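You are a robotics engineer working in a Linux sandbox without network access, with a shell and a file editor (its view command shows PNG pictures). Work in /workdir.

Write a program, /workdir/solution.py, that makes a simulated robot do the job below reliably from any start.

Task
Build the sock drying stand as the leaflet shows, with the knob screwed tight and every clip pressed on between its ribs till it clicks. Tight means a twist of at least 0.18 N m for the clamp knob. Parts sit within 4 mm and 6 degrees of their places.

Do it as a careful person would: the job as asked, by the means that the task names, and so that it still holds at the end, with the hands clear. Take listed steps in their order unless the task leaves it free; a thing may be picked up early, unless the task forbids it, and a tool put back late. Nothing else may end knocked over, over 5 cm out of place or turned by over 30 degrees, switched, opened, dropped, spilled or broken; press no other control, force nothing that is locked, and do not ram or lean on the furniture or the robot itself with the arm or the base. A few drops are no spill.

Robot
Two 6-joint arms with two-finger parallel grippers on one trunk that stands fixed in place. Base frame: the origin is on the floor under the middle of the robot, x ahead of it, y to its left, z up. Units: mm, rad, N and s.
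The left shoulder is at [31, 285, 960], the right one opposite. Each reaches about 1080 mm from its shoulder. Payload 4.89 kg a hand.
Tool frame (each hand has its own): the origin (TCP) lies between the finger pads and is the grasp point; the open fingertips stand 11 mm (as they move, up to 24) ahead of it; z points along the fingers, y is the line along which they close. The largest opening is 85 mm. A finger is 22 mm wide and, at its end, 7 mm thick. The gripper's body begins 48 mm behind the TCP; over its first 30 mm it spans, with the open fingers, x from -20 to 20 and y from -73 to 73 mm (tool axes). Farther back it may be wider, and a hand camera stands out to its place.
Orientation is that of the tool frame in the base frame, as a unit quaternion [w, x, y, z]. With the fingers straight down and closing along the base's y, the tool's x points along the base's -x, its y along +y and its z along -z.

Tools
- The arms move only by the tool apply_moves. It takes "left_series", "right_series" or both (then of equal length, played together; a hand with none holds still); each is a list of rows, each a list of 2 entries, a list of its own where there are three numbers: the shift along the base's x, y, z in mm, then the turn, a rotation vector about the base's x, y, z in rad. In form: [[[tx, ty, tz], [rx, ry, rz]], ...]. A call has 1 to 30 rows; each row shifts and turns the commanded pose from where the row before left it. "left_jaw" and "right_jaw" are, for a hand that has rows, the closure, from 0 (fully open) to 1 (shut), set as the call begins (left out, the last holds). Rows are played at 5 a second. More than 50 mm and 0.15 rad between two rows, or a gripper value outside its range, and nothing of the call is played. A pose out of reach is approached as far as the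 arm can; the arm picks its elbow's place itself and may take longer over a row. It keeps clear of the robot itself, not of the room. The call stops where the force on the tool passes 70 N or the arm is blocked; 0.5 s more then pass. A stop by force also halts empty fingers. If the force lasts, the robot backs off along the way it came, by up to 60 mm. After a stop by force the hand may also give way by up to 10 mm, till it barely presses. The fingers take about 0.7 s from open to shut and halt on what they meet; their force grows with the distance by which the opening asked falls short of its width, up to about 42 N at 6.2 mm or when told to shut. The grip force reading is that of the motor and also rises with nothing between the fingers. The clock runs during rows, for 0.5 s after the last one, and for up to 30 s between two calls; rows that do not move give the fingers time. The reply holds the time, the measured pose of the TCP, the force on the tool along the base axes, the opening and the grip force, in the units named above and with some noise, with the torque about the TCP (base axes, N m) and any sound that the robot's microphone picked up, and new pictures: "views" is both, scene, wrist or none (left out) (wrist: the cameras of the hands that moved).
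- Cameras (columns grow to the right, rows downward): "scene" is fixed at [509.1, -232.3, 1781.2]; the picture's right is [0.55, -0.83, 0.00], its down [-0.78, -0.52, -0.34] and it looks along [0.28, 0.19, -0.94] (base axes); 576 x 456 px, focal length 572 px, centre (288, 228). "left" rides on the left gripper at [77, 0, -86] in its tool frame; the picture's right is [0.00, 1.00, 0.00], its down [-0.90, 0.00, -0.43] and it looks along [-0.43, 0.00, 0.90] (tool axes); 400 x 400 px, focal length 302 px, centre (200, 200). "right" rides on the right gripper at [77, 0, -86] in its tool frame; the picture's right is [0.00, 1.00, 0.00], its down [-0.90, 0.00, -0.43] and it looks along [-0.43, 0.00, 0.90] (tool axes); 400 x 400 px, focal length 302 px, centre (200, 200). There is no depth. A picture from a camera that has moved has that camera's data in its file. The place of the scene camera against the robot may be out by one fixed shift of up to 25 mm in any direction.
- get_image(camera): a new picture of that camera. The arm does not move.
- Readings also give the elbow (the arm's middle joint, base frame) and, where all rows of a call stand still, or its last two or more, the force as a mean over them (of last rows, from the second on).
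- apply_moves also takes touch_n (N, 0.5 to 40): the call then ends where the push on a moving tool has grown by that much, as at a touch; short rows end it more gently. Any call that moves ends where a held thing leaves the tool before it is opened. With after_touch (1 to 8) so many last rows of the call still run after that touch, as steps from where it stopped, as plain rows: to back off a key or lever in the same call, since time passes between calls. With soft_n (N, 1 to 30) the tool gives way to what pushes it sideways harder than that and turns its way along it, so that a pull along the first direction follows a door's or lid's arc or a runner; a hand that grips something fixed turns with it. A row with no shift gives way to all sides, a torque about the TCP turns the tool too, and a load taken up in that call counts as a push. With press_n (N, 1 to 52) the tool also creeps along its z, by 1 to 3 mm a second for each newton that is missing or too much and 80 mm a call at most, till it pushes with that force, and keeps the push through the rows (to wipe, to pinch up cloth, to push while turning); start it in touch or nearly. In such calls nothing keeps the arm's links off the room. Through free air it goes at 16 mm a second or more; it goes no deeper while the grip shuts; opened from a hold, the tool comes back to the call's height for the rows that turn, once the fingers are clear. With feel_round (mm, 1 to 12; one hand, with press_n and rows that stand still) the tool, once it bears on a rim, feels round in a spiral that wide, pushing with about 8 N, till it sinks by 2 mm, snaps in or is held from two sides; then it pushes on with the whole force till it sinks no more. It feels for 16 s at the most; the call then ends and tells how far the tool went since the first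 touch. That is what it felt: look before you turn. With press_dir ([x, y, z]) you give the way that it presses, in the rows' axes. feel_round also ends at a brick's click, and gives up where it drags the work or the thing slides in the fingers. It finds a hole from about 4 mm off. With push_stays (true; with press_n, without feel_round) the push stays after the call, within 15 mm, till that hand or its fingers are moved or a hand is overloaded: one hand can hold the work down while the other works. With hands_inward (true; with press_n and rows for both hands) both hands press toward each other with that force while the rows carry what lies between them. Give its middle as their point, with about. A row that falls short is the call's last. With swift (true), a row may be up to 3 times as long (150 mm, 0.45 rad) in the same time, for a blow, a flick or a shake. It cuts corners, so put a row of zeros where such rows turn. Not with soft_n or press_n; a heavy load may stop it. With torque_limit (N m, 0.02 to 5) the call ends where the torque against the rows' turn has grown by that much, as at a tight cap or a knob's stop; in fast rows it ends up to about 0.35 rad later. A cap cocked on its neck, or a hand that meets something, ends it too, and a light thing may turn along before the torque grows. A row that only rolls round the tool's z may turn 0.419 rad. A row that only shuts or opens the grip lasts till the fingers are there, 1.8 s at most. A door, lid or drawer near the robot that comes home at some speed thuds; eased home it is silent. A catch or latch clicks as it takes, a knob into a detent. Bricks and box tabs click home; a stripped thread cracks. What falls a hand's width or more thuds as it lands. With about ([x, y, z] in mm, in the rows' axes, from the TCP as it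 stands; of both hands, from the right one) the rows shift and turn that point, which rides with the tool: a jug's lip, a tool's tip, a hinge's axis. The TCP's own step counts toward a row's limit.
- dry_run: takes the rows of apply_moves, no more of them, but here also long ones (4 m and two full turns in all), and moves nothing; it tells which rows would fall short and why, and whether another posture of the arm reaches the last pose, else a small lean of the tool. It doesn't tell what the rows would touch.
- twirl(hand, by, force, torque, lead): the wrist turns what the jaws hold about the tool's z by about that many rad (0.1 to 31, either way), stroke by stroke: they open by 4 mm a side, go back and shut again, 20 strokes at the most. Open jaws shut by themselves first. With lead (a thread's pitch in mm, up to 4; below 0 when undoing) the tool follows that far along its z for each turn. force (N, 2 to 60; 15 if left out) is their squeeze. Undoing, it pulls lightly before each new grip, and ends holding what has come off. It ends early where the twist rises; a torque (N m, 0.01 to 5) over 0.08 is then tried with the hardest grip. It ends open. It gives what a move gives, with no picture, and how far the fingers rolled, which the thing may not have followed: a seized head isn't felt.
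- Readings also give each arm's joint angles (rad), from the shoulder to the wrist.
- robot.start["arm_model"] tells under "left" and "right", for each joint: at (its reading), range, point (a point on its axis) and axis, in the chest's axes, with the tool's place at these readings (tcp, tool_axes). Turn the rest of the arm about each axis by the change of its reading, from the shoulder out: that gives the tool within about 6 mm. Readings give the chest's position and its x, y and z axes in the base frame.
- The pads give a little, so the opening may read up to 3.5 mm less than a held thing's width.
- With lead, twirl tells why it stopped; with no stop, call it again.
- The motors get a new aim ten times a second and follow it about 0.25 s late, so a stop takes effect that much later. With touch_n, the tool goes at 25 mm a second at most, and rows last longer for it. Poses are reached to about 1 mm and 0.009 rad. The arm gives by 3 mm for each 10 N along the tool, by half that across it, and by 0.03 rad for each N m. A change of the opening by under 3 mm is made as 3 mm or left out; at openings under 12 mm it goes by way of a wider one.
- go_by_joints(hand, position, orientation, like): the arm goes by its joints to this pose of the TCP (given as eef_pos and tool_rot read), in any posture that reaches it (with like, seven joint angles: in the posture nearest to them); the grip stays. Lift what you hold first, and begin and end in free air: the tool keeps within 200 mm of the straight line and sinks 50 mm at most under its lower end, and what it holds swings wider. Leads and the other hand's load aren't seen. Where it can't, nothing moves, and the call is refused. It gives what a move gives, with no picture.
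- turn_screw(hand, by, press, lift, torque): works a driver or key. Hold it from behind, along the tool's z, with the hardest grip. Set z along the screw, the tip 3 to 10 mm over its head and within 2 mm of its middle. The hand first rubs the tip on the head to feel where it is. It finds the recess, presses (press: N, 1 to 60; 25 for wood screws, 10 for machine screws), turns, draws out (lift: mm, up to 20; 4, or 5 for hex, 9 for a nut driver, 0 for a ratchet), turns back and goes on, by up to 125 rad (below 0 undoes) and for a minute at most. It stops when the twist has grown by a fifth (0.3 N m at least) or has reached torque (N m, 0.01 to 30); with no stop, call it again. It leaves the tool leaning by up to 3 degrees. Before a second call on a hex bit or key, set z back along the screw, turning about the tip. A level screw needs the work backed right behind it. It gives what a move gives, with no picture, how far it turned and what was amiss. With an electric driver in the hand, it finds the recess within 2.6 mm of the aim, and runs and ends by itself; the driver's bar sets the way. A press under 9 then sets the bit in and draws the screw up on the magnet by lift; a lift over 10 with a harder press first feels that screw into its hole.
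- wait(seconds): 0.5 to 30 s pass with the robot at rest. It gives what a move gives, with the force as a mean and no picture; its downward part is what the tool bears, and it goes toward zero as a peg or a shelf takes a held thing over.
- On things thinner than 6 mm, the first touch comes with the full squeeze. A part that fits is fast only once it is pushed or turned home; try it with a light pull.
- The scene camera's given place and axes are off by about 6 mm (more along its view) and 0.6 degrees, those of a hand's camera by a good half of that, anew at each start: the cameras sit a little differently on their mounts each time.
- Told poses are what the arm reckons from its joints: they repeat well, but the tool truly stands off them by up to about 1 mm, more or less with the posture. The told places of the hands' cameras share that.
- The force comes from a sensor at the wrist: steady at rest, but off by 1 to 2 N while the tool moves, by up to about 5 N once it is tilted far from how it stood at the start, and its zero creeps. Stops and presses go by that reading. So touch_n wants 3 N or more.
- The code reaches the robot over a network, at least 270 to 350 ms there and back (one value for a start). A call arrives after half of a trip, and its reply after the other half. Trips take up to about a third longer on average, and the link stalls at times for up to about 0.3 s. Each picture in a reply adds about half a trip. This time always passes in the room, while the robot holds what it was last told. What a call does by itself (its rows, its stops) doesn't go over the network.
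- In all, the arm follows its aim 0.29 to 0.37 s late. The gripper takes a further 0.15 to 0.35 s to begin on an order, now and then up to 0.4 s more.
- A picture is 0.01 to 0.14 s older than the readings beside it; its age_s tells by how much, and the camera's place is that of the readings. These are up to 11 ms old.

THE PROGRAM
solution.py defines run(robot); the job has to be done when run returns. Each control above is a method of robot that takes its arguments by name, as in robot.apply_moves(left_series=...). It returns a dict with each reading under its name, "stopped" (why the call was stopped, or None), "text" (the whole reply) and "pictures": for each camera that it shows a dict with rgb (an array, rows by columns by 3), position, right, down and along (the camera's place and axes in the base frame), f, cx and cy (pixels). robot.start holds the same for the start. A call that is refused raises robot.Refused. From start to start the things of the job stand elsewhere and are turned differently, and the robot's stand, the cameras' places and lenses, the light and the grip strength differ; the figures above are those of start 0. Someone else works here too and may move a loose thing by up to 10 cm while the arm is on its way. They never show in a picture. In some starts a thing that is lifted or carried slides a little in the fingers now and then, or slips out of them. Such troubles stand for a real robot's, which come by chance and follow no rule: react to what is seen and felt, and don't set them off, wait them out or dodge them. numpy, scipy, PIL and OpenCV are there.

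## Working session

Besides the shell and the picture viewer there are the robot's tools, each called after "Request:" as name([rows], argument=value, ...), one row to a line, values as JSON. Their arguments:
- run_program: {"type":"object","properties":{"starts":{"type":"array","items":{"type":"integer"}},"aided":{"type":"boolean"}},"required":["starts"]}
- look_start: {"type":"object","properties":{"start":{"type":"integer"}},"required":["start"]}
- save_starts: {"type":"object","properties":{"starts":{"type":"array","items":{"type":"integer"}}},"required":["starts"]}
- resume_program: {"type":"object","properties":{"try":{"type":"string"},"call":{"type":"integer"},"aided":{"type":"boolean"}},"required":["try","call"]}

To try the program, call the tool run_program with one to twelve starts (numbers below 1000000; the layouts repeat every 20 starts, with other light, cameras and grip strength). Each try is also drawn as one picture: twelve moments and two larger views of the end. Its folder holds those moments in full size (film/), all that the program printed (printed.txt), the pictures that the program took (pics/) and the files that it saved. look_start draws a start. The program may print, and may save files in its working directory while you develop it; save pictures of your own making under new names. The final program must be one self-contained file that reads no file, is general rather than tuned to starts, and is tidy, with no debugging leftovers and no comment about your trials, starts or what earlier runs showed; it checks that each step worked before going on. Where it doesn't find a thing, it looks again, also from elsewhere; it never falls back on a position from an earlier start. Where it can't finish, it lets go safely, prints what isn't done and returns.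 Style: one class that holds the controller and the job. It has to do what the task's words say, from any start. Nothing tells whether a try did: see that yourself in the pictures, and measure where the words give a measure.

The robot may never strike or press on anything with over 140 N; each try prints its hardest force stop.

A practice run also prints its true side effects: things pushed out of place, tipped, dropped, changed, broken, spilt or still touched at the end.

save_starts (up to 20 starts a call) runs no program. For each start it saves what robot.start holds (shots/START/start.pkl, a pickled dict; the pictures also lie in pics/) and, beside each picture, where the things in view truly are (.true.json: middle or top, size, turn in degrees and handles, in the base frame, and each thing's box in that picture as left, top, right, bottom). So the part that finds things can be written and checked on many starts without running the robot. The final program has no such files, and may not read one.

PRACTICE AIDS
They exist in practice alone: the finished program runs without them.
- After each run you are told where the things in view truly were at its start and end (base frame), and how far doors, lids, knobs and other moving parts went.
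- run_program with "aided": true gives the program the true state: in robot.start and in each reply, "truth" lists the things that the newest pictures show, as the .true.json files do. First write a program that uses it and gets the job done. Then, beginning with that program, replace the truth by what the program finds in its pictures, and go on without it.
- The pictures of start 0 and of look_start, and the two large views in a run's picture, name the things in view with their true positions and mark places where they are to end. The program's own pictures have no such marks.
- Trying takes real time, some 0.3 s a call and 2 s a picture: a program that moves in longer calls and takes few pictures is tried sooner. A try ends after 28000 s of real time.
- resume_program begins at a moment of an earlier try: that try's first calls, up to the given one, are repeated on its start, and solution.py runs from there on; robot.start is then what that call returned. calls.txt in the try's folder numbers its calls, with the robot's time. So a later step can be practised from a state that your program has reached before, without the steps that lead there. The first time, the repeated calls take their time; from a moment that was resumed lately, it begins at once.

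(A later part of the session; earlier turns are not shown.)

```bash
cd /workdir && sed -n 451,900p src/d_job.py
```

```text
        """A way to draw a part that no grasp gets at to where one may."""
        things = without(self.things, part)
        options = [(hook.cost + apart(middle_of(part), arm.base) / 50 - length / 50 + self.whim(), arm, hook, length)
                   for arm in self.arms for hook in hooks(part, arm.base) for length in (45, 75, 110)]
        for cost, arm, hook, length in by_cost(options):
            tool, shifts = part.pose @ hook.pose, np.linspace(0, length * hook.pull, 8)
            joints = solve(arm, [shifted(tool, shift) for shift in shifts], STRETCHED)
            points = (hook.points + shifts[1:, None]).reshape(-1, 3)
            if (np.isfinite(joints).all() and points[:, 0].min() > self.area[0][0]
                    and clearance(body(arm, joints, 0), things).min() > 2
                    and all(distance_to(thing, points).min() > -1 for thing in things)):
                back = way_out(arm, tool, -tool[:3, 2], 48, self.things, 0)
                if back is not None:
                    return Record(cost=cost, part=part, arm=arm, hook=hook, back=back, shift=shifts[-1])
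        return None

    def plan(self, kind):
        """The next move towards seating a part of this kind, by the simplest means that there is."""
        def one_step_left(part, at):
            return self.plan_direct(part, at) or (kind == "arm" and self.plan_handover(part, at))

        parts = self.loose(kind)
        neighbours = [thing for thing in without(self.loose(), *parts)
                      if any(distance_to(thing, [middle_of(part)])[0] < 110 for part in parts)]
        means = ((parts, lambda part: self.plan_direct(part, part.pose)),
                 (parts * (kind == "arm"), lambda part: self.plan_handover(part, part.pose)),
                 (parts, lambda part: self.plan_set_down(part, self.picks(part, part.pose), one_step_left)),
                 (parts * (kind != "arm"), lambda part: self.plan_handover(part, part.pose)),
                 (parts, lambda part: self.plan_set_down(part, self.picks(part, part.pose))),
                 ([part for part in parts if not self.picks(part, part.pose)], self.plan_rake),
                 (neighbours, lambda part: self.plan_set_down(part, self.picks(part, part.pose))),
                 (parts, self.plan_rake))
        for candidates, planner in means:
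            plans = list(filter(None, map(planner, candidates)))
            if plans:
                return min(plans, key=lambda plan: plan.cost)
        self.lose(*parts)
        raise RuntimeError(f"no hand can get at the {kind}")

    def off_track(self, points, site=None):
        """How far points lie from the track along which the foot has yet to slide."""
        start, end = self.foot.pose[:3, 3], (self.site if site is None else site)[:3, 3]
        return np.min([apart(points, point) for point in np.linspace(start, end, 12)], 0) - 85

    def choose_site(self):
        """Picks a place for the stand that both hands reach all round, with the fewest parts to clear away."""
        foot = self.foot.pose
        outlines = [(thing.kind in SEATS, placed(thing.pose, part_points(thing.kind)))
                    for thing in without(self.things, self.foot)]
        options = []
        for point in box(np.arange(0, 101, 15) + max(self.area[0][0] + 75, 715), np.arange(-90, 61, 15), (TABLE,)):
            cost = max(apart(point, arm.base) - 810 + 30 * arm.mirror[1] for arm in self.arms) / 20
            for movable, points in outlines:
                track = self.off_track(points, pose(point)).min()
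                cost += (max(track < 12, ramp(apart(points.mean(0), point), 210, 130)) if movable else 20 * (track < 15))
            options.append((cost, point))
        _, point = by_cost(options)[0]
        turned = (SITE_HEADING - heading_of(foot) + QUARTER / 2) % QUARTER - QUARTER / 2
        self.site = pose(point, (heading_of(foot) + turned) * Z)

    def out_of_the_way(self, part, at):
        """Whether a part in this pose is off the foot's track, and can be taken from beside the stand."""
        if self.off_track(placed(at, part_points(part.kind))).min() < 10:
            return False
        fixed = finished_stand(self.site) + self.of_kind("leaflet", "batten")
        return (part.kind in ("pole", "hub") or apart(placed(at, part.shape.middle), self.site[:3, 3]) > 260
                or any(station(arm, part.kind, at, grasp, fixed)
                       for _, arm, grasp, _ in by_cost(self.picks(part, at)) if grasp.cost < 2.5))

    # ------------------------------------------------------------------------ handling

    def take(self, arm, part, grasp):
        """From a pose behind it, closes the fingers on a part."""
        tool, start = part.pose @ grasp.pose, arm.tool
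        behind = shifted(tool, -tool[:3, 2] * norm((tool - start)[:3, 3]))
        if np.isnan(solve(arm, [behind, tool])).any():
            raise RuntimeError(f"the {part.kind} lies out of reach")
        if self.feel_along(arm, behind, tool) < 3:
            self.move(arm, opening=0)
            if -3.5 < arm.opening - grasp.width < (7 if part is self.foot else 2.5):
                offset = (inverse(tool) @ arm.tool)[:3, 3] * (1, 0, 1)
                arm.part, arm.grasp = part, Record(pose=grasp.pose @ pose(offset), width=grasp.width, balked=False)
                return
            self.move(arm, opening=grasp.width + SLACK)
        self.move(arm, straight(arm.tool, behind, 25))
        if not self.other(arm).part:
            self.doubt(tool[:3, 3], 45)
            self.lose(part)
        raise RuntimeError(f"the fingers did not get the {part.kind}")

    def release(self, arm):
        """Lets go and draws back along the fingers.  Gives the view from there."""
        opening, arm.part = arm.grasp.width + SLACK, None
        direction = -arm.tool[:3, 2]
        back = way_out(arm, arm.tool, direction, 48, self.things, opening, None, self.spheres(self.other(arm)), 0)
        way = straight(arm.tool, shifted(arm.tool, 60 * direction) if back is None else back, 20)
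        self.move(arm, opening=opening)
        return self.move(arm, way, still=2, look=True)

    def carry_out(self, plan):
        """Picks a part up, hands it over if need be, and seats it or sets it down."""
        arm, part = plan.arm, plan.part
        if part.kind == "pole" and plan.seat:
            self.see_socket(arm if plan.meeting is None else self.other(arm))
        stops = station(arm, part.kind, part.pose, plan.grasp, without(self.things, part))
        if not stops:
            raise RuntimeError(f"the way to the {part.kind} is barred")
        self.use(arm)
        before = part.pose
        self.see_lying(self.travel(arm, stops.back, plan.grasp.width + SLACK), part)
        if rows_needed([before, part.pose])[0] > 0.2:
            stops = station(arm, part.kind, part.pose, plan.grasp, without(self.things, part))
            if not stops:
                return
        self.take(arm, part, plan.grasp)
        lead = stops.above
        if plan.meeting is not None:
            arm, lead = self.hand_over(arm, plan, lead), None
        if plan.seat:
            self.seat_part(arm, plan.seat, lead)
        else:
            self.set_down(arm, plan.spot, lead)

    def rake(self, plan):
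        arm, part = plan.arm, plan.part
        self.use(arm)
        self.see_lying(self.travel(arm, plan.back, 0), part)
        tool = part.pose @ plan.hook.pose
        if np.isnan(solve(arm, tool)).any():
            raise RuntimeError(f"the {part.kind} lies out of reach")
        self.feel_along(arm, shifted(tool, 40 * unit(Z - tool[:3, 2])), tool)
        self.feel_along(arm, shifted(arm.tool, plan.shift))
        self.displace(part, pose((arm.tool - tool)[:3, 3] * (0.7, 0.7, 0)))
        self.lose(part)
        self.move(arm, straight(arm.tool, shifted(arm.tool, 60 * Z), 20))

    def hand_over(self, giver, plan, lead):
        """Passes a part to the other hand, and gives that hand."""
        part, taker = giver.part, self.other(giver)
        self.see_held(self.travel(giver, plan.meeting @ giver.grasp.pose, lead=lead), giver)
        tool, opening = part.pose @ plan.take.pose, plan.take.width + SLACK
        back = way_out(taker, tool, -tool[:3, 2], 48, self.things, opening, None, self.spheres(giver), 0)
        if back is None:
            raise RuntimeError("the hands cannot meet")
        view = self.travel(taker, back, opening)
        if giver.opening < giver.grasp.width - 5:
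            giver.part = None
            self.lose(part)
            raise RuntimeError(f"the {part.kind} slipped out of the hand")
        self.refit(view, part, OFFERED, part.pose, hiding=[Record(shape=gripper_shape(round(giver.opening)), pose=giver.tool)])
        giver.grasp.pose = inverse(part.pose) @ giver.tool
        self.take(taker, part, plan.take)
        self.release(giver)
        self.use(taker)
        return taker

    def set_down(self, arm, at, lead=None):
        part = arm.part
        stops = station(arm, part.kind, at, arm.grasp, without(self.things, part))
        above = stops.above if stops else shifted(at @ arm.grasp.pose, 70 * Z)
        self.see_held(self.travel(arm, above, lead=lead), arm)
        tool = at @ arm.grasp.pose
        short = self.feel_along(arm, shifted(tool, (above - tool)[:3, 3] * Z), shifted(tool, -3 * Z))
        if short > 12 and not arm.grasp.balked:
            arm.grasp.balked = True
            self.move(arm, straight(arm.tool, above, 25))
            self.lose(*[thing for thing in without(self.loose(), part) if distance_to(thing, [at[:3, 3]])[0] < 80])
            raise RuntimeError(f"something lies where the {part.kind} was to go")
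        view = self.release(arm)
        part.pose = at
        self.see_lying(view, part)

    def seat_part(self, arm, option, lead):
        """Puts the held part into its seat, lets go, and looks whether it sits there."""
        part, where = arm.part, SEATS[arm.part.kind]
        for again in (False, True):
            at = seat_pose(part.kind, option.base, option.place)
            stops = seat_station(arm, part.kind, at, arm.grasp, without(self.things, part))
            if not stops:
                raise RuntimeError(f"the {part.kind} sits askew in the hand")
            view = self.travel(arm, stops.above, lead=lead)
            self.see_held(view, arm, again)
            if not self.see_stand(view):
                self.lose(self.foot)
                raise RuntimeError("the stand is not where it was")
            tool, arm.clicked = seat_pose(part.kind, option.base, option.place) @ arm.grasp.pose, False
            if self.push_home(arm, tool) and (part.kind not in CLIPS or self.click_on(arm, tool)):
                break
            lead = shifted(arm.tool, ((tool - arm.tool)[2, 3] + where.entry + 14) * Z)
            if self.feel_along(arm, lead) > 14:    # it is held fast, so it may be home after all
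                break
        else:
            self.squared = False
            raise RuntimeError(f"the {part.kind} does not go into its seat")
        view = self.release(arm)
        part.pose, part.base = option.base.pose @ option.place, option.base
        self.see_stand(view)
        if not (arm.clicked and part.kind in CLIPS or self.shows_seated(view, part)):
            part.base = None
            self.lose(part)
            raise RuntimeError(f"the {part.kind} did not stay in its seat")

    def push_home(self, arm, tool):
        """Lowers the held part into its seat.  Tells whether it went all the way.

        Each time that it meets the rim instead, it is tried where the seat then most likely is.
        """
        kind, where, start = arm.part.kind, SEATS[arm.part.kind], (tool @ inverse(arm.grasp.pose))[:3, 3]
        offsets, odds = search_odds(tool, (0.1, 2) if kind in CLIPS else (1.7, 1.1))
        allowed, rim, spot = 3.5 if kind == "knob" else 7, where.rim, tool
        self.move(arm, straight(arm.tool, shifted(tool, (where.entry + 6) * Z), 15), still=2)
        self.feel_along(arm, shifted(tool, (rim + 2) * Z), step=4)
        rows = []
        for _ in range(int(14 / where.window ** 2) + 2):
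            height = (arm.tool - tool)[2, 3]
            if rows or height > rim + 4:
                window = where.window if height < where.rim + 10 else 2.5
                odds *= 1 - 0.8 * np.exp(-(apart(offsets, arm.part.pose[:3, 3] - start) / window) ** 2)
                spot = shifted(tool, offsets[cv2.GaussianBlur(odds.reshape(49, 49), (0, 0), 2.8 * window).argmax()])
                rim = max(rim, height) if height < where.rim + 10 else rim
                height = max(rim, height) + 4
                rows = [shifted(arm.tool, (height - (arm.tool - tool)[2, 3]) * Z), shifted(spot, height * Z)]
            rows += [shifted(spot, z * Z) for z in (*np.arange(height, height - 8, -1.5), *np.arange(height - 9, -7, -3))]
            self.move(arm, rows, touch_n=4.5)
            if (arm.tool - tool)[2, 3] < rim - 4:
                if (arm.tool - tool)[2, 3] > allowed + rim - where.rim and kind not in CLIPS:
                    self.press(arm, 12)
                    self.move(arm)
                return (arm.tool - tool)[2, 3] < allowed + rim - where.rim or kind in CLIPS
        return False

    def press(self, arm, force):
        if not arm.clicked:
            self.move(arm, still=3, press_n=force, press_dir=[0, 0, -1])

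    def click_on(self, arm, tool):
        """Presses the held clip on.  Without a click it may stand on a rib; the slot is where it sinks deepest."""
        def step_to(nudge):
            self.move(arm, [shifted(arm.tool, 4 * Z)])
            if not arm.clicked:
                self.move(arm, [shifted(arm.tool, (origin + nudge * along - arm.tool[:3, 3]) * (1, 1, 0))])

        origin, along, heights = arm.tool[:3, 3], unit(np.cross(tool[:3, 1], Z)), {}
        for nudge in (0, 1.8, -1.8, 3.6, -3.6):
            if nudge:
                step_to(nudge)
            self.press(arm, 18)
            heights[nudge] = arm.tool[2, 3]
            if arm.clicked or max(heights.values()) - min(heights.values()) > 1.3:
                break
        deepest = min(heights, key=lambda nudge: heights[nudge] + 0.1 * abs(nudge))
        if not arm.clicked and deepest != nudge:
            step_to(deepest)
        for force in (27, 36):
            self.press(arm, force)
        if not arm.clicked:
            self.move(arm, [shifted(arm.tool, 4 * Z)])
        return arm.clicked

    def slide_foot(self):
        """Draws the foot by its socket to the stand's site, and works it square between the fingers."""
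        foot = self.foot
        things = without(self.things, foot)
        for _, arm, grasp, _ in by_cost(self.picks(foot, foot.pose)):
            start, end = foot.pose @ grasp.pose, self.site @ grasp.pose
            joints, opening = solve(arm, straight(start, end, 20), SPARE), grasp.width + SLACK
            back = way_out(arm, start, -start[:3, 2], 72, self.things, opening)
            if back is not None and np.isfinite(joints).all() and clearance(body(arm, joints, opening), things).min() > 5:
                break
        else:
            raise RuntimeError("no hand can slide the foot")
        self.use(arm)
        self.see_lying(self.travel(arm, back, opening), foot)
        self.take(arm, foot, grasp)
        end = self.site @ arm.grasp.pose
        self.move(arm, straight(arm.tool, end, 14))
        for _ in range(3):
            self.move(arm, [end @ pose(y * Y) for y in (5, 10, 10, 3, -3, -10, -10, -5, 0)], still=2)
            if arm.opening < grasp.width + 0.4:
                break
        self.squared = arm.opening < grasp.width + 0.9 or self.setbacks > 3
        view = self.release(arm)
        foot.pose = pose(foot.pose[:3, 3] * (1, 1, 0) + TABLE * Z, heading_of(foot.pose) * Z)
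        if not self.squared:
            raise RuntimeError("the foot sits askew in the hand")
        self.see_lying(view, foot, SQUARED)

    def tighten(self):
        """Screws the knob down stroke by stroke, till it resists with the twist that is wanted."""
        knob = self.of_kind("knob")[0]
        arm = min(self.arms, key=lambda arm: apart(arm.base, knob.pose[:3, 3]) - 30 * (arm is self.busy))
        grasp = next(grasp for grasp in grasps("knob", np.eye(4), -np.inf) if grasp.final)
        tools = [pose(knob.pose[:3, 3] + 4.5 * Z, k * QUARTER * Z) @ grasp.pose for k in range(4)]
        tool, joints = min(zip(tools, solve(arm, tools)), key=lambda pair: np.nan_to_num(abs(pair[1][5]), nan=9))
        tool, opening = tool @ pose(rotation=(-SWING - arm.mirror[1] * joints[5]) * Z), grasp.width + SLACK
        self.use(arm)
        self.travel(arm, shifted(tool, 45 * Z), opening, look=False)
        if self.feel_along(arm, tool) > 3:
            raise RuntimeError("the fingers do not get round the knob")
        for _ in range(10):
            idle = self.reply[f"{arm.name}_wrist_torque"][2]
            self.move(arm, opening=0)
            if abs(arm.opening - grasp.width) > 6:
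                break
            sink = -Z * min(PITCH * SWING / np.pi, (inverse(knob.base.pose) @ knob.pose)[2, 3] - 216)
            tool, knob.pose = shifted(tool, sink), shifted(knob.pose, sink)
            self.tight = self.stroke(arm, tool, idle)
            if self.tight:
                break
            self.move(arm, opening=opening)
            self.roll(arm, tool, -2 * SWING, ROW_ROLL)
        arm.grasp = grasp
        view = self.release(arm)
        if not self.tight:
            raise RuntimeError("the knob does not get tight")
        self.square_up(knob)
        self.see_stand(view)

    def roll(self, arm, tool, by, step, **options):
        """Rolls the wrist, at most to the end of a stroke that began at tool.  Gives how far it went."""
        start = arm.mirror[1] * arm.joints[5]
        end = np.clip(start + by, -SWING, SWING)
        angles = np.linspace(start, end, int(abs(end - start) / step + 0.999) + 1) + SWING
        self.move(arm, [tool @ pose(rotation=angle * Z) for angle in angles], **options)
        return arm.mirror[1] * arm.joints[5] - start

    def stroke(self, arm, tool, idle):
        """Turns the gripped knob by one stroke.  Tells whether it then holds the twist, with the hand at rest."""
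        twist, small_steps = 0.0, 0
        for _ in range(25):
            if arm.mirror[1] * arm.joints[5] > SWING - 0.1:
                break
            free_run, before = 2 * np.pi * THREAD / PITCH - 3.5 - self.screwed, twist
            if small_steps > 0 or twist > 0.1:
                self.screwed += self.roll(arm, tool, 0.13, 0.13, still=2)
            elif free_run > 0.3:
                self.screwed += self.roll(arm, tool, free_run, ROW_ROLL, torque_limit=TIGHT)
            else:
                self.screwed += self.roll(arm, tool, 3.2, 0.12, torque_limit=0.15)
            twist = self.reply[f"{arm.name}_wrist_torque"][2] - idle
            if (small_steps > 0 or before > 0.1) and self.screwed > 25 and (twist > TIGHT or 0.21 < twist < before + 0.02):
                return True
            small_steps = 3 if self.reply["stopped"] else small_steps - 1
        return False

    def square_up(self, knob):
        """The tight knob has pressed the hub and the arms level."""
        for part in self.built(*PLAY):
            height = PLAY[part.kind][0]
            level = pose(placed(part.pose, height * Z) - height * Z, heading_of(part.pose) * Z)
            self.displace(part, level @ inverse(part.pose))
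        knob.pose = knob.base.pose @ pose(216 * Z)

    def inspect(self):
        """Looks the finished stand over from above; a clip that is gone has to be found again."""
        view = self.look_at(middle_of(self.of_kind("hub")[0]), 250)
        if view and self.see_stand(view):
            for clip in self.of_kind(*CLIPS):
                if not self.shows_seated(view, clip):
                    clip.base = None
                    self.lose(clip)
        self.inspected = not self.lost

    # ------------------------------------------------------------------------ the course of the job

    def step(self):
        """Does the next thing that is due.  Tells whether there was any."""
        holder = next((arm for arm in self.arms if arm.part), None)
        due = [kind for kind in SEATS if self.loose(kind)]
        if self.area is None:
            self.survey()
        elif holder:
            self.put_away(holder)
        elif self.lost:
            self.search()
        elif self.site is None:
            self.choose_site()
        elif "pole" in due and self.clear_site():
            pass
        elif not self.tight and set(due) <= set(CLIPS):
            self.tighten()
        elif due:
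            plan = self.plan(due[0])
            (self.rake if hasattr(plan, "hook") else self.carry_out)(plan)
        elif not self.inspected:
            self.inspect()
        else:
            return False
        return True

    def clear_site(self):
        """Moves one part out of the way, or else the foot to its site.  Tells whether there was need."""
        parts = [part for part in self.loose() if not self.out_of_the_way(part, part.pose)]
        plans = [self.plan_set_down(part, self.picks(part, part.pose), self.out_of_the_way) for part in parts]
        if any(plans):
            self.carry_out(min(filter(None, plans), key=lambda plan: plan.cost))
            return True
        if not self.squared or apart(self.foot.pose[:3, 3], self.site[:3, 3]) > 10:
            self.slide_foot()
            return True
        return False

    def put_away(self, arm):
        """Frees a hand of the part that a setback has left in it."""
        plan = arm.part is not self.foot and self.plan_set_down(arm.part, [(0, arm, arm.grasp, arm.joints)])
        if plan:
            self.use(arm)
            self.set_down(arm, plan.spot)
            self.lose(plan.part)    # it may have been mistaken, so it is looked at afresh
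        else:
            self.let_go(arm)

    def let_go(self, arm):
        """Lowers a held part till something bears it, and opens the hand."""
        part = arm.part
        self.feel_along(arm, shifted(arm.tool, (TABLE - 3 - placed(part.pose, part.shape.corners)[:, 2].min()) * Z))
        self.release(arm)
        self.lose(part)

    def attempt(self, action, *arguments):
        """Gives an action's result, or counts a setback and gives True."""
        try:
            return action(*arguments)
        except Exception as trouble:
            print(f"Setback: {trouble}.")
            self.setbacks += 1
            return True

    def build(self):
        for _ in range(MOST_STEPS):
            setbacks = self.setbacks
            if not self.attempt(self.step) or self.setbacks >= MOST_SETBACKS:
                break
            for arm in self.arms * (self.setbacks > setbacks):
                self.attempt(self.back_off, arm)
        for arm in self.arms:
            if arm.part:
                self.attempt(self.let_go, arm)
            self.attempt(self.back_off, arm)
            self.attempt(self.park, arm)
        undone = [f"{missing} x {kind}" for kind in SEATS
                  if (missing := COUNTS[kind] - len(self.built(kind)))]
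        undone += ["the knob is not tight"] * (not self.tight)
        print("Not done: " + ", ".join(undone) + "." if undone else "The stand is built.")


def run(robot):
    StandBuilder(robot).build()
```

```bash
cd /workdir && cat src/b_vision.py | head -c 29000
```

```text
# ---------------------------------------------------------------------------- vision

# How far a fit may shift (mm) and turn (rad) a thing from where it is thought to be.
ON_TABLE = (15, 15, 0.05, 1e-3, 1e-3, 0.3)
SEEN_BEFORE = (2.5, 2.5, 0.05, 1e-3, 1e-3, 0.04)
AS_GRASPED = (1.0, 0.3, 0.5, 0.003, 0.01, 0.003)
SLID = (2, 0.3, 2, 0.003, 0.02, 0.003)
SWUNG = (5, 0.3, 5, 0.003, 0.15, 0.003)
SQUARED = (15, 15, 0.05, 1e-3, 1e-3, 2e-3)
OFFERED = (2, 2, 0.7, 0.005, 0.005, 0.02)

PADS = make_shape([("dark", np.array([(x, side * y, z) for y in (42.5, 44.5) for x, z in
                                      ((11, -27), (11, 7.5), (8.5, 10), (-8.5, 10), (-11, 7.5), (-11, -27))]))
                   for side in (1, -1)])


def rest(kind, rotation, headings, period=2 * np.pi, usual=True, lift=0.0):
    """One way for a thing to lie on a level top, at evenly spread headings."""
    return Record(usual=usual, poses=[pose(lift * Z, Z * period * k / headings) @ lying(kind, rotation)
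                                      for k in range(headings)])


def clip_rests(kind):
    return [rest(kind, 0 * X, 12, np.pi), rest(kind, QUARTER * Y, 24),
            rest(kind, np.pi * X, 12, np.pi, usual=False), rest(kind, QUARTER * X, 24, usual=False),
            rest(kind, 113 * DEGREE * X, 24, usual=False)]


RESTS = dict(
    foot=[rest("foot", 0 * X, 6, QUARTER)],
    batten=[rest("batten", 0 * X, 24, np.pi)],
    hub=[rest("hub", 0 * X, 9, QUARTER), rest("hub", QUARTER * X, 12, np.pi, usual=False)],
    pole=[rest("pole", QUARTER * Y, 72)],
    knob=[rest("knob", 0 * X, 3, QUARTER / 2), rest("knob", np.pi * X, 1, usual=False),
          rest("knob", -109 * DEGREE * X, 18, usual=False)],
    arm=[rest("arm", QUARTER * X, 48), rest("arm", -QUARTER * X, 48), rest("arm", 8.9 * DEGREE * Y, 48),
         rest("arm", np.pi * X, 48, usual=False)],
    blue=clip_rests("blue"), yellow=clip_rests("yellow"))
ACROSS_BATTEN = rest("arm", 0 * X, 48, lift=-20)
LEAST_AREA = dict(foot=6000, batten=2000, hub=900, pole=1100, knob=450, arm=550, blue=300, yellow=300)
SUPPORTS = dict(batten=BATTEN_TOP, foot=DISC_TOP)


def ramp(values, low, high):
    return np.clip((values - low) / (high - low), 0, 1)


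def colour_maps(rgb):
    """How far each pixel is of each colour (0 to 1), with the table's brown as the reference."""
    log = np.log(cv2.GaussianBlur(rgb, (0, 0), 0.6) + 4)
    red, blue, light = log[..., 0] - log[..., 1], log[..., 2] - log[..., 1], log.mean(2)
    glare = ramp(log.max(2), 5.2, 5.4)      # there the colours fade, and the cast with them
    pale_cool, pale_bluish = glare * ramp(-red, 0.04, 0.1), ramp(blue, 0.04, 0.075)
    pale_yellow = glare * ramp(-blue - 3 * np.maximum(red, 0), 0.03, 0.09)
    for least_red, most_blue in ((0.05, -0.08), (0.12, -0.17)):
        brown = (red > least_red) & (blue < most_blue) & (blue > -0.6) & (light > 4.3)
        if brown.sum() > 2000:
            red, blue = red - np.median(red[brown]) + 0.2, blue - np.median(blue[brown]) - 0.26
    light = light - (np.median(light[brown]) if brown.sum() > 2000 else 5.0)
    warmth, yellowness = (red - blue) / 0.46, -1.3 * red - blue
    lit = ramp(light, -1.5, -1.1)
    cool = np.maximum(ramp(-red, 0.1, 0.22) * lit, pale_cool)
    bluish = (1 - glare) * ramp((blue + 0.26) / np.maximum(0.2 - red, 0.05), 0.45, 0.58) + glare * pale_bluish
    neutral = ramp(warmth, 0.7, 0.45) * (1 - cool) * (1 - pale_yellow)
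    return dict(
        blue=np.maximum(ramp(blue - red, 0.1, 0.28) * lit, pale_cool) * bluish, teal=cool * (1 - bluish),
        yellow=np.maximum(ramp(yellowness, 0.24, 0.4) * ramp(-blue, 0.3, 0.45) * lit, pale_yellow),
        white=neutral * ramp(light + 0.3 * warmth, 0.1, 0.25), steel=neutral,
        grey=neutral * ramp(warmth, 0.55, 0.3) * ramp(light, 0.45, 0.25),
        tan=ramp(yellowness + 0.4 * np.maximum(light, 0), 0.08, 0.16) * ramp(warmth, 0.5, 0.7) * ramp(light, -0.4, -0.2),
        dark=ramp(light, -0.3, -0.7))


def make_view(picture, tool, opening, mount):
    """A hand camera's picture; mount is what that camera's told place lacks, in tool axes."""
    rgb = np.asarray(picture["rgb"], np.float32)
    return Record(
        rgb=rgb, size=rgb.shape[:2], maps=colour_maps(rgb), focal=picture["f"],
        eye=np.array(picture["position"], float) + tool[:3, :3] @ mount,
        axes=np.array([picture[name] for name in ("right", "down", "along")], float),
        centre=np.array([picture["cx"], picture["cy"]]) - 0.5,
        gripper=Record(shape=gripper_shape(round(opening)), pose=tool))


def project(view, points):
    local = (points - view.eye) @ view.axes.T
    return view.centre + view.focal * local[..., :2] / np.maximum(local[..., 2:], 5)


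def in_view(view, point):
    return np.abs(project(view, point) - view.centre).max() < 0.5 * view.size[0]


def rays(view, pixels):
    return unit((pixels - view.centre) / view.focal @ view.axes[:2] + view.axes[2])


def at_height(view, pixels, z):
    """Where the rays of these pixels come down to a height."""
    along = rays(view, pixels)
    return view.eye + along * (z - view.eye[2]) / np.minimum(along[..., 2:], -0.05)


def sample(image, pixels):
    """An image's values between its pixels, at an array of rows of places."""
    pixels = pixels.astype(np.float32)
    return cv2.remap(image, pixels[..., 0], pixels[..., 1], cv2.INTER_LINEAR, borderMode=cv2.BORDER_REPLICATE)


def silhouette(view, shape, at, colour=None):
    """The mask of a shape in a view, or of its solids of one colour."""
    mask = np.zeros(view.size, np.uint8)
    pixels = np.round(np.clip(project(view, placed(at, shape.corners)), -3000, 3000) * 16).astype(np.int32)
    for corners, own_colour in zip(np.split(pixels, shape.splits), shape.colours):
        if colour in (None, own_colour):
            cv2.fillConvexPoly(mask, cv2.convexHull(corners), 1, shift=4)
    return mask


def first_hits(view, pixels, things):
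    """The distance, the colour and the thing's index of what the ray of each pixel meets first."""
    along = rays(view, pixels)
    depth, colour, owner = np.full(len(along), np.inf), np.full(len(along), "", "U8"), np.full(len(along), -1)
    for index, thing in enumerate(things):
        way = middle_of(thing) - view.eye
        near = np.nonzero(way @ way - np.maximum(along @ way, 0) ** 2 < thing.shape.radius ** 2)[0]
        if len(near):
            planes = thing.shape.planes
            slope = planes[..., :3] @ (along[near] @ thing.pose[:3, :3]).T + 1e-9
            reach = -(planes @ np.append(placed(inverse(thing.pose), view.eye), 1))[..., None] / slope
            enter = np.where(slope < 0, reach, 0).max(1)
            enter[enter >= np.where(slope > 0, reach, np.inf).min(1)] = np.inf
            nearer = enter.min(0) < depth[near]
            hit = near[nearer]
            depth[hit], owner[hit] = enter.min(0)[nearer], index
            colour[hit] = thing.shape.colours[enter.argmin(0)[nearer]]
    return depth, colour, owner


def outline(view, thing, others):
    """Points along those edges of a thing that should show, with their outward normals in the view."""
    edges = thing.shape.edges
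    eye = np.append(placed(inverse(thing.pose), view.eye), 1)
    a, b, near = project(view, placed(thing.pose, [edges.a, edges.b, edges.near]))
    shows = ((edges.first @ eye > 0) != (edges.second @ eye > 0)) & ~np.isin(edges.colour, ("mirror", "steel"))
    if thing.shape is SHAPES["pole"] and thing.pose[2, 0] > -0.9:
        shows &= edges.colour != "white"    # the polished pole looks white only where it faces up
    counts = np.where(shows, np.clip((norm(b - a, axis=1) - 1) // 2.5, 0, 70), 0).astype(int)
    edge = np.repeat(np.arange(len(counts)), counts)
    share = (np.arange(len(edge)) - (np.cumsum(counts) - counts)[edge] + 1) / (counts[edge] + 1)
    points = placed(thing.pose, edges.a[edge] + share[:, None] * (edges.b - edges.a)[edge])
    pixels, normals = project(view, points), unit((b - a)[edge][:, ::-1] * (1, -1))
    normals *= np.sign(((pixels - near[edge]) * normals).sum(1))[:, None]
    colours, rim = edges.colour[edge], edges.rim[edge]
    depth, colour, owner = (values.reshape(2, -1) for values in first_hits(
        view, np.vstack([pixels - normals, pixels + 2 * normals]), [thing, *others]))
    keep = ((owner[0] == 0) & (colour[0] == colours) & (rim | (colour[1] != colours))
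            & (depth[1] > norm(points - view.eye, axis=1) - 4)
            & (np.minimum(pixels, np.array(view.size[::-1]) - 1 - pixels).min(1) > 3))
    return points[keep], pixels[keep], normals[keep], colours[keep], rim[keep]


def outlines(view, things, others):
    """The outlines of several things, which may hide one another, as one."""
    parts = [outline(view, thing, without(things, thing) + others) for thing in things]
    return Record(**dict(zip(("points", "pixels", "normals", "colours", "rim"), map(np.concatenate, zip(*parts)))))


def edge_offsets(view, line, reach):
    """How far out along each normal the picture's edge lies (px), and how clear it is (0 to 1)."""
    steps = np.arange(-reach - 2, reach + 2.1, 0.5)
    spots = line.pixels[:, None] + steps[:, None] * line.normals[:, None]
    aside = 0.6 * (line.normals[:, ::-1] * (1, -1))[:, None]
    rgb = (sample(view.rgb, spots + aside) + sample(view.rgb, spots - aside)) / 2
    within = np.zeros(spots.shape[:2])
    for colour in set(line.colours):
        within[line.colours == colour] = sample(view.maps[colour], spots[line.colours == colour])
    if line.rim.any():
        light = rgb[line.rim].mean(2)
        within[line.rim] *= ramp(light / (np.percentile(light * within[line.rim], 75) + 1), 0.55, 0.85)
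    slope = norm(rgb[:, 5:-3] - rgb[:, 3:-5], axis=2)
    leaves = np.clip(within[:, :-8] - within[:, 8:], 0, 1)
    steps = steps[4:-4]
    merit = np.sqrt(slope) * (0.1 + leaves) * (1 - 0.4 * (steps / reach) ** 2)
    merit[:, 1:-1] *= (slope[:, 1:-1] >= slope[:, :-2]) & (slope[:, 1:-1] >= slope[:, 2:])
    best, row = merit[:, 1:-1].argmax(1) + 1, np.arange(len(merit))
    before, peak, after = (slope[row, best + k] for k in (-1, 0, 1))
    offsets = steps[best] + 0.25 * (after - before) / np.maximum(2 * peak - before - after, 1e-3)
    return offsets, ramp(peak, 3, 12) * (0.15 + 0.85 * leaves[row, best]) * (merit[row, best] > 0)


def fit(view, things, others, spread, frame=None, reaches=(7, 4, 2.5, 2), start=np.eye(4)):
    """Moves things as one body onto the picture's edges, as far as spread allows in frame's axes.

    Gives that motion, the number of edge points, the share of them that found their edge,
    and the least such share among those that face one way.
    """
    frame = pose(middle_of(things[0])) if frame is None else frame
    stiffness = np.diag(1 / np.array([*spread, 0.4]) ** 2)
    change, motion = np.append(start[:3, 3], [*turn_between(np.eye(4), start), 0]), frame @ start @ inverse(frame)
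    for reach in reaches:
        line = outlines(view, [Record(shape=thing.shape, pose=motion @ thing.pose) for thing in things], others)
        if len(line.points) < 8:
            return Record(motion=np.eye(4), count=0, share=0.0, weakest=0.0)
        offsets, clarity = edge_offsets(view, line, reach)
        wanted, points = (line.pixels * line.normals).sum(1) + offsets, placed(inverse(motion), line.points)
        for scale in reach * np.array([1, 0.5, 0.3, 0.3]):
            world = placed(motion, points)
            pixels = project(view, world)
            misses = wanted - (pixels * line.normals).sum(1) - change[6]
            lean = ((pixels - view.centre) * line.normals).sum(1, keepdims=True)
            pull = ((view.focal * line.normals @ view.axes[:2] - lean * view.axes[2])
                    / ((world - view.eye) @ view.axes[2])[:, None])
            slopes = np.column_stack([pull @ frame[:3, :3], np.cross(world - frame[:3, 3], pull) @ frame[:3, :3],
                                      np.ones(len(pull))])
            weighted = slopes.T * (0.7 * clarity / (1 + (misses / scale) ** 2))
            change += np.linalg.solve(weighted @ slopes + stiffness, weighted @ misses - stiffness @ change)
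            motion = frame @ pose(change[:3], change[3:6]) @ inverse(frame)
    found, weights = ramp(clarity, 0.1, 0.4) * ramp(np.abs(misses), 1.6, 0.8), 1 + 2 * line.rim
    facing = (line.normals @ drum(1, (0,), 36)[:18, :2].T) ** 8
    return Record(motion=motion, count=len(found), share=np.average(found, weights=weights),
                  weakest=((found @ facing + 1) / (facing.sum(0) + 1)).min())


def best_fit(view, things, others, spread, frame, starts, reaches=(12, 7, 4, 2.5, 2)):
    """The best of the fits from where the things are thought to be and from further starts."""
    best = fit(view, things, others, spread, frame, reaches)
    for start in starts:
        if best.share > 0.8 and best.weakest > 0.6:
            break
        result = fit(view, things, others, spread, frame, reaches, start)
        if result.share + result.weakest > best.share + best.weakest + 0.1 and result.count > best.count / 2:
            best = result
    return best


def mount_error(view):
    """What a camera's told place lacks (tool axes), from where it sees its open fingers' pads."""
    tool = view.gripper.pose
    result = best_fit(view, [Record(shape=PADS, pose=tool)], [], (6, 6, 6, 1e-3, 1e-3, 1e-3), tool,
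                      map(pose, box((-4, 4), (-3, 3), (-6, 6))), (14, 8, 4, 2, 2))
    return -(inverse(tool) @ result.motion @ tool)[:3, 3], result.share


def evidence(view, kind, others):
    """For each colour of a kind: 1 where a pixel has it, -1 where not, 0 where other things may be."""
    hidden = silhouette(view, view.gripper.shape, view.gripper.pose)
    for other in others:
        if other.kind not in SUPPORTS:
            hidden |= silhouette(view, other.shape, other.pose)
    hidden = cv2.dilate(hidden, np.ones((5, 5), np.uint8))
    doubt = np.max([view.maps[colour] for colour in ("blue", "yellow", "teal", "white", "steel", "dark")], 0)
    if kind == "batten":
        hidden |= cv2.dilate((view.maps["white"] > 0.5).astype(np.uint8), np.ones((5, 5), np.uint8))
    return {colour: (1 - hidden) * (view.maps[colour] - (1 - view.maps[colour]) * (1 - 0.7 * doubt))
            for colour in set(SHAPES[kind].colours) - {"mirror"}}


def support_under(point, others, margin=0.0):
    """The batten or the foot, if one of them lies under a point."""
    for other in others:
        if other.kind in SUPPORTS and distance_to(other, [(*point[:2], TABLE + 0.01)])[0] < margin:
            return other
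    return None


def guesses(view, kind, maps, pixel, others, again=True):
    """For each way of resting, the poses near a pixel whose silhouettes cover the most evidence."""
    shape, spot = SHAPES[kind], at_height(view, pixel, TABLE + 12)
    rests = [(None, way) for way in RESTS[kind]]
    support = support_under(spot, others, 0.7 * shape.radius) if kind not in SUPPORTS else None
    if support:
        rests += [(support, way) for way in RESTS[kind] + [ACROSS_BATTEN] * (kind == "arm" and support.kind == "batten")]
    axes = tool_axes(unit(spot - view.eye), unit(np.cross(spot - view.eye, view.axes[0]))).T
    per_mm, half = min(0.7, 50 / shape.radius), 1.1 * shape.radius
    small, large = (Record(eye=view.eye, axes=axes, focal=per_mm * norm(spot - view.eye),
                           size=(2 * reach + 1,) * 2, centre=np.full(2, reach))
                    for reach in (int(half * per_mm), int(1.8 * half * per_mm)))
    grid = project(view, view.eye + 100 * rays(large, np.indices(large.size)[::-1].transpose(1, 2, 0)))
    seen = np.minimum(grid, np.array(view.size[::-1]) - 1 - grid).min(2) >= 0
    windows = {colour: sample(cv2.GaussianBlur(values, (3, 3), 0), grid) * seen for colour, values in maps.items()}
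    kept = []
    for support, way in rests:
        scored = []
        for at in way.poses:
            middle = placed(at, shape.middle) + (SUPPORTS[support.kind] * Z if support else 0)
            at = shifted(at, at_height(view, pixel, middle[2]) - placed(at, shape.middle))
            scores = sum(cv2.matchTemplate(window, silhouette(small, shape, at, colour).astype(np.float32),
                                           cv2.TM_CCORR) for colour, window in windows.items())
            _, score, _, corner = cv2.minMaxLoc(scores)
            place = at_height(large, corner + small.centre, middle[2])
            if kind in SUPPORTS or support_under(place, others) is support:
                scored.append((score, way.usual, shifted(at, place - placed(at, shape.middle))))
        chosen = []
        for option in sorted(scored, key=lambda option: -option[0]):
            differs = all(norm(turn_between(option[2], other[2])) > 0.6 for other in chosen)
            if len(way.poses) < 7 or differs and len(chosen) < 2:
                chosen.append(option)
        kept += chosen
    best, _, at = max(kept, key=lambda option: option[0], default=(0, True, pose(spot - shape.middle)))
    if again and apart(placed(at, shape.middle), spot) > 25:    # the silhouettes hold only near the pixel
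        return guesses(view, kind, maps, project(view, placed(at, shape.middle)), others, False)
    return [(usual, at) for score, usual, at in kept if score > 0.55 * best]


def settled(view, thing, others):
    """The pose in which a long part, seen in a level one, comes to rest on what lies under it."""
    at, slopes = thing.pose, np.linspace(-0.4, 0.4, 161)
    pixel = project(view, middle_of(thing))
    along = unit(at[:3, thing.shape.half.argmax()] * (1, 1, 0))
    ground = [other for other in others if other.kind in COUNTS and not other.base]
    for _ in range(3):
        middle, points = placed(at, thing.shape.middle), placed(at, part_points(thing.kind))
        overhead = Record(eye=middle + 1e6 * Z, axes=np.array([X, -Y, -Z]), focal=1e6, centre=0)
        heights = np.maximum(overhead.eye[2] - first_hits(overhead, project(overhead, points), ground)[0], TABLE)
        lifts = (heights - points[:, 2] - np.outer(slopes, (points - middle) @ along)).max(1)
        at = (pose(at_height(view, pixel, middle[2] + lifts.min()), slopes[lifts.argmin()] * np.cross(along, Z))
              @ pose(-middle) @ at)
    return at


def coverage(view, maps, thing):
    """The evidence that a thing's silhouette covers, all that it could, and what it explains, in square mm."""
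    mask, scale = silhouette(view, thing.shape, thing.pose), norm(middle_of(thing) - view.eye) / view.focal
    pixels = np.argwhere(mask)[:, ::-1]
    stride = 1 + len(pixels) // 3000
    pixels = pixels[::stride]
    colours = first_hits(view, pixels, [thing])[1]
    values = np.concatenate([maps[colour][tuple(pixels[colours == colour].T[::-1])] for colour in maps])
    around = cv2.distanceTransform(1 - mask, cv2.DIST_L2, 3) * scale <= 2
    explained = np.max([values_of[around] for values_of in maps.values()], 0).clip(0).sum()
    return np.array([stride * values.sum(), stride * np.abs(values).sum(), explained]) * scale ** 2


def judge(views, all_maps, kind, others, at):
    """Fits a guess to the first view and weighs it against the evidence and the edges of them all."""
    thing, areas, edges = make_thing(kind, at), [], np.zeros(2)
    for view, maps in zip(views, all_maps):
        if view is views[0]:
            result = fit(view, [thing], [view.gripper, *others], ON_TABLE)
            thing.pose = at = result.motion @ at
        else:
            result = fit(view, [thing], [view.gripper, *others], SEEN_BEFORE, reaches=(5, 2.5, 2))
            at = result.motion @ thing.pose
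        areas.append(coverage(view, maps, make_thing(kind, at)))
        edges += result.count * np.array([result.share, 1])
    thing.covered, seen, thing.explained = np.sum(areas, 0)
    thing.share = edges[0] / max(edges[1], 1)
    thing.fair = (thing.covered > (0.7 if kind in SUPPORTS else 0.35) * seen and thing.share > 0.5
                  and areas[0][1] > LEAST_AREA[kind])
    return thing


def seeds(view, maps, kind):
    """The middles of the patches where a kind may lie, each with its promise and its mask."""
    mask = (np.max([maps[colour] for colour in maps if colour != "steel"], 0) > 0.3).astype(np.uint8)
    if kind == "pole":    # its colours blend where they meet
        mask = cv2.morphologyEx(mask, cv2.MORPH_CLOSE, np.ones((5, 5), np.uint8))
    unseen = np.pad(np.abs(list(maps.values())).max(0)[2:-2, 2:-2] < 1e-6, 2, constant_values=True)
    unseen = cv2.dilate(unseen.astype(np.uint8), np.ones((5, 5), np.uint8))
    count, labels, stats, middles = cv2.connectedComponentsWithStats(mask)
    cut = np.bincount(labels[unseen > 0], minlength=count)
    for label in range(1, count):
        spot = at_height(view, middles[label], TABLE + 12)
        area = stats[label, cv2.CC_STAT_AREA] * (norm(spot - view.eye) / view.focal) ** 2
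        if area > LEAST_AREA[kind] and 540 < spot[0] < 1230 and abs(spot[1]) < 750:
            patch = labels == label
            if kind != "pole" or (maps["teal"][patch] > 0.3).sum() > 15:
                promise = min(area / LEAST_AREA[kind], 3) - cut[label] / 10 - norm(middles[label] - view.centre) / 200
                yield promise, middles[label], patch


def find(views, kind, others, count, near=None):
    """Finds up to so many things of a kind, besides the others, that lie at rest in the views."""
    found, rejected = [], [np.zeros(view.size, bool) for view in views]
    for _ in range(count + 5):
        if len(found) == count:
            break
        all_maps = [evidence(view, kind, others + found) for view in views]
        options = []
        for index, view in enumerate(views):
            for promise, pixel, patch in seeds(view, all_maps[index], kind):
                way = 0 if near is None else norm(at_height(view, pixel, near[2]) - near)
                if rejected[index][patch].mean() < 0.5:
                    options.append((promise - way / 5, index, pixel, patch))
        if not options:
            break
        _, index, pixel, patch = max(options, key=lambda option: option[0])
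        spot = at_height(views[index], pixel, TABLE + 12)
        order = [index] + [k for k, view in enumerate(views) if k != index and in_view(view, spot)]
        weigh = functools.partial(judge, [views[k] for k in order], [all_maps[k] for k in order], kind, others + found)
        judged = [(weigh(at), usual) for usual, at in guesses(views[index], kind, all_maps[index], pixel, others + found)]
        for level, usual in list(judged) if near is not None and kind in ("pole", "arm") else ():
            at = settled(views[index], level, others)
            if np.abs(at - level.pose).max() > 2:    # what has been dropped may lean on something
                judged.append((weigh(at), usual))
        fair = [(thing, 1 if usual else 0.85) for thing, usual in judged if thing.fair]
        if fair:
            most = max(thing.explained for thing, _ in fair)
            weight = 3.5 if kind == "arm" else 0    # only the small peg tells an arm's ends apart
            scores = [(thing.covered - weight * (most - thing.explained)) * thing.share * odds for thing, odds in fair]
            found.append(fair[np.argmax(scores)][0])
        else:
            rejected[index] |= patch
    return found


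def find_leaflet(views):
    """The leaflet, from the longest straight white edge that faces the robot; views look away from it."""
    points = []
    for view in views:
        free = cv2.dilate(silhouette(view, view.gripper.shape, view.gripper.pose), np.ones((9, 9), np.uint8)) == 0
        pale = view.maps["steel"] > 0.5
        rows, columns = np.nonzero(pale[1:] & ~pale[:-1] & free[1:])
        points.append(at_height(view, np.column_stack([columns, rows + 1.0]), TABLE)[:, :2])
    points = np.unique(np.round(np.vstack(points) / 3) * 3, axis=0)
    points = points[(points[:, 0] > 800) & (points[:, 0] < 1200) & (np.abs(points[:, 1]) < 650)]
    best, most = None, 50
    for heading in np.arange(-45, 46) * DEGREE:
        depth, side = (points @ turn(heading * Z)[:2, :2]).T
        cells = np.histogram2d(depth, side, (np.arange(300, 1500, 3), np.arange(-1400, 1400, 4)))[0]
        cells = cv2.dilate((cells > 0).astype(np.float32), np.ones((3, 1), np.uint8))
        votes = cv2.GaussianBlur(cv2.boxFilter(cells, -1, (105, 1), normalize=False), (9, 3), 0)
        _, score, _, (column, row) = cv2.minMaxLoc(votes)
        if score > most:
            best, most = pose(rotation=heading * Z) @ pose((301.5 + 3 * row, 4 * column - 1398, TABLE)), score
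    return None if best is None else make_thing("leaflet", best)
```

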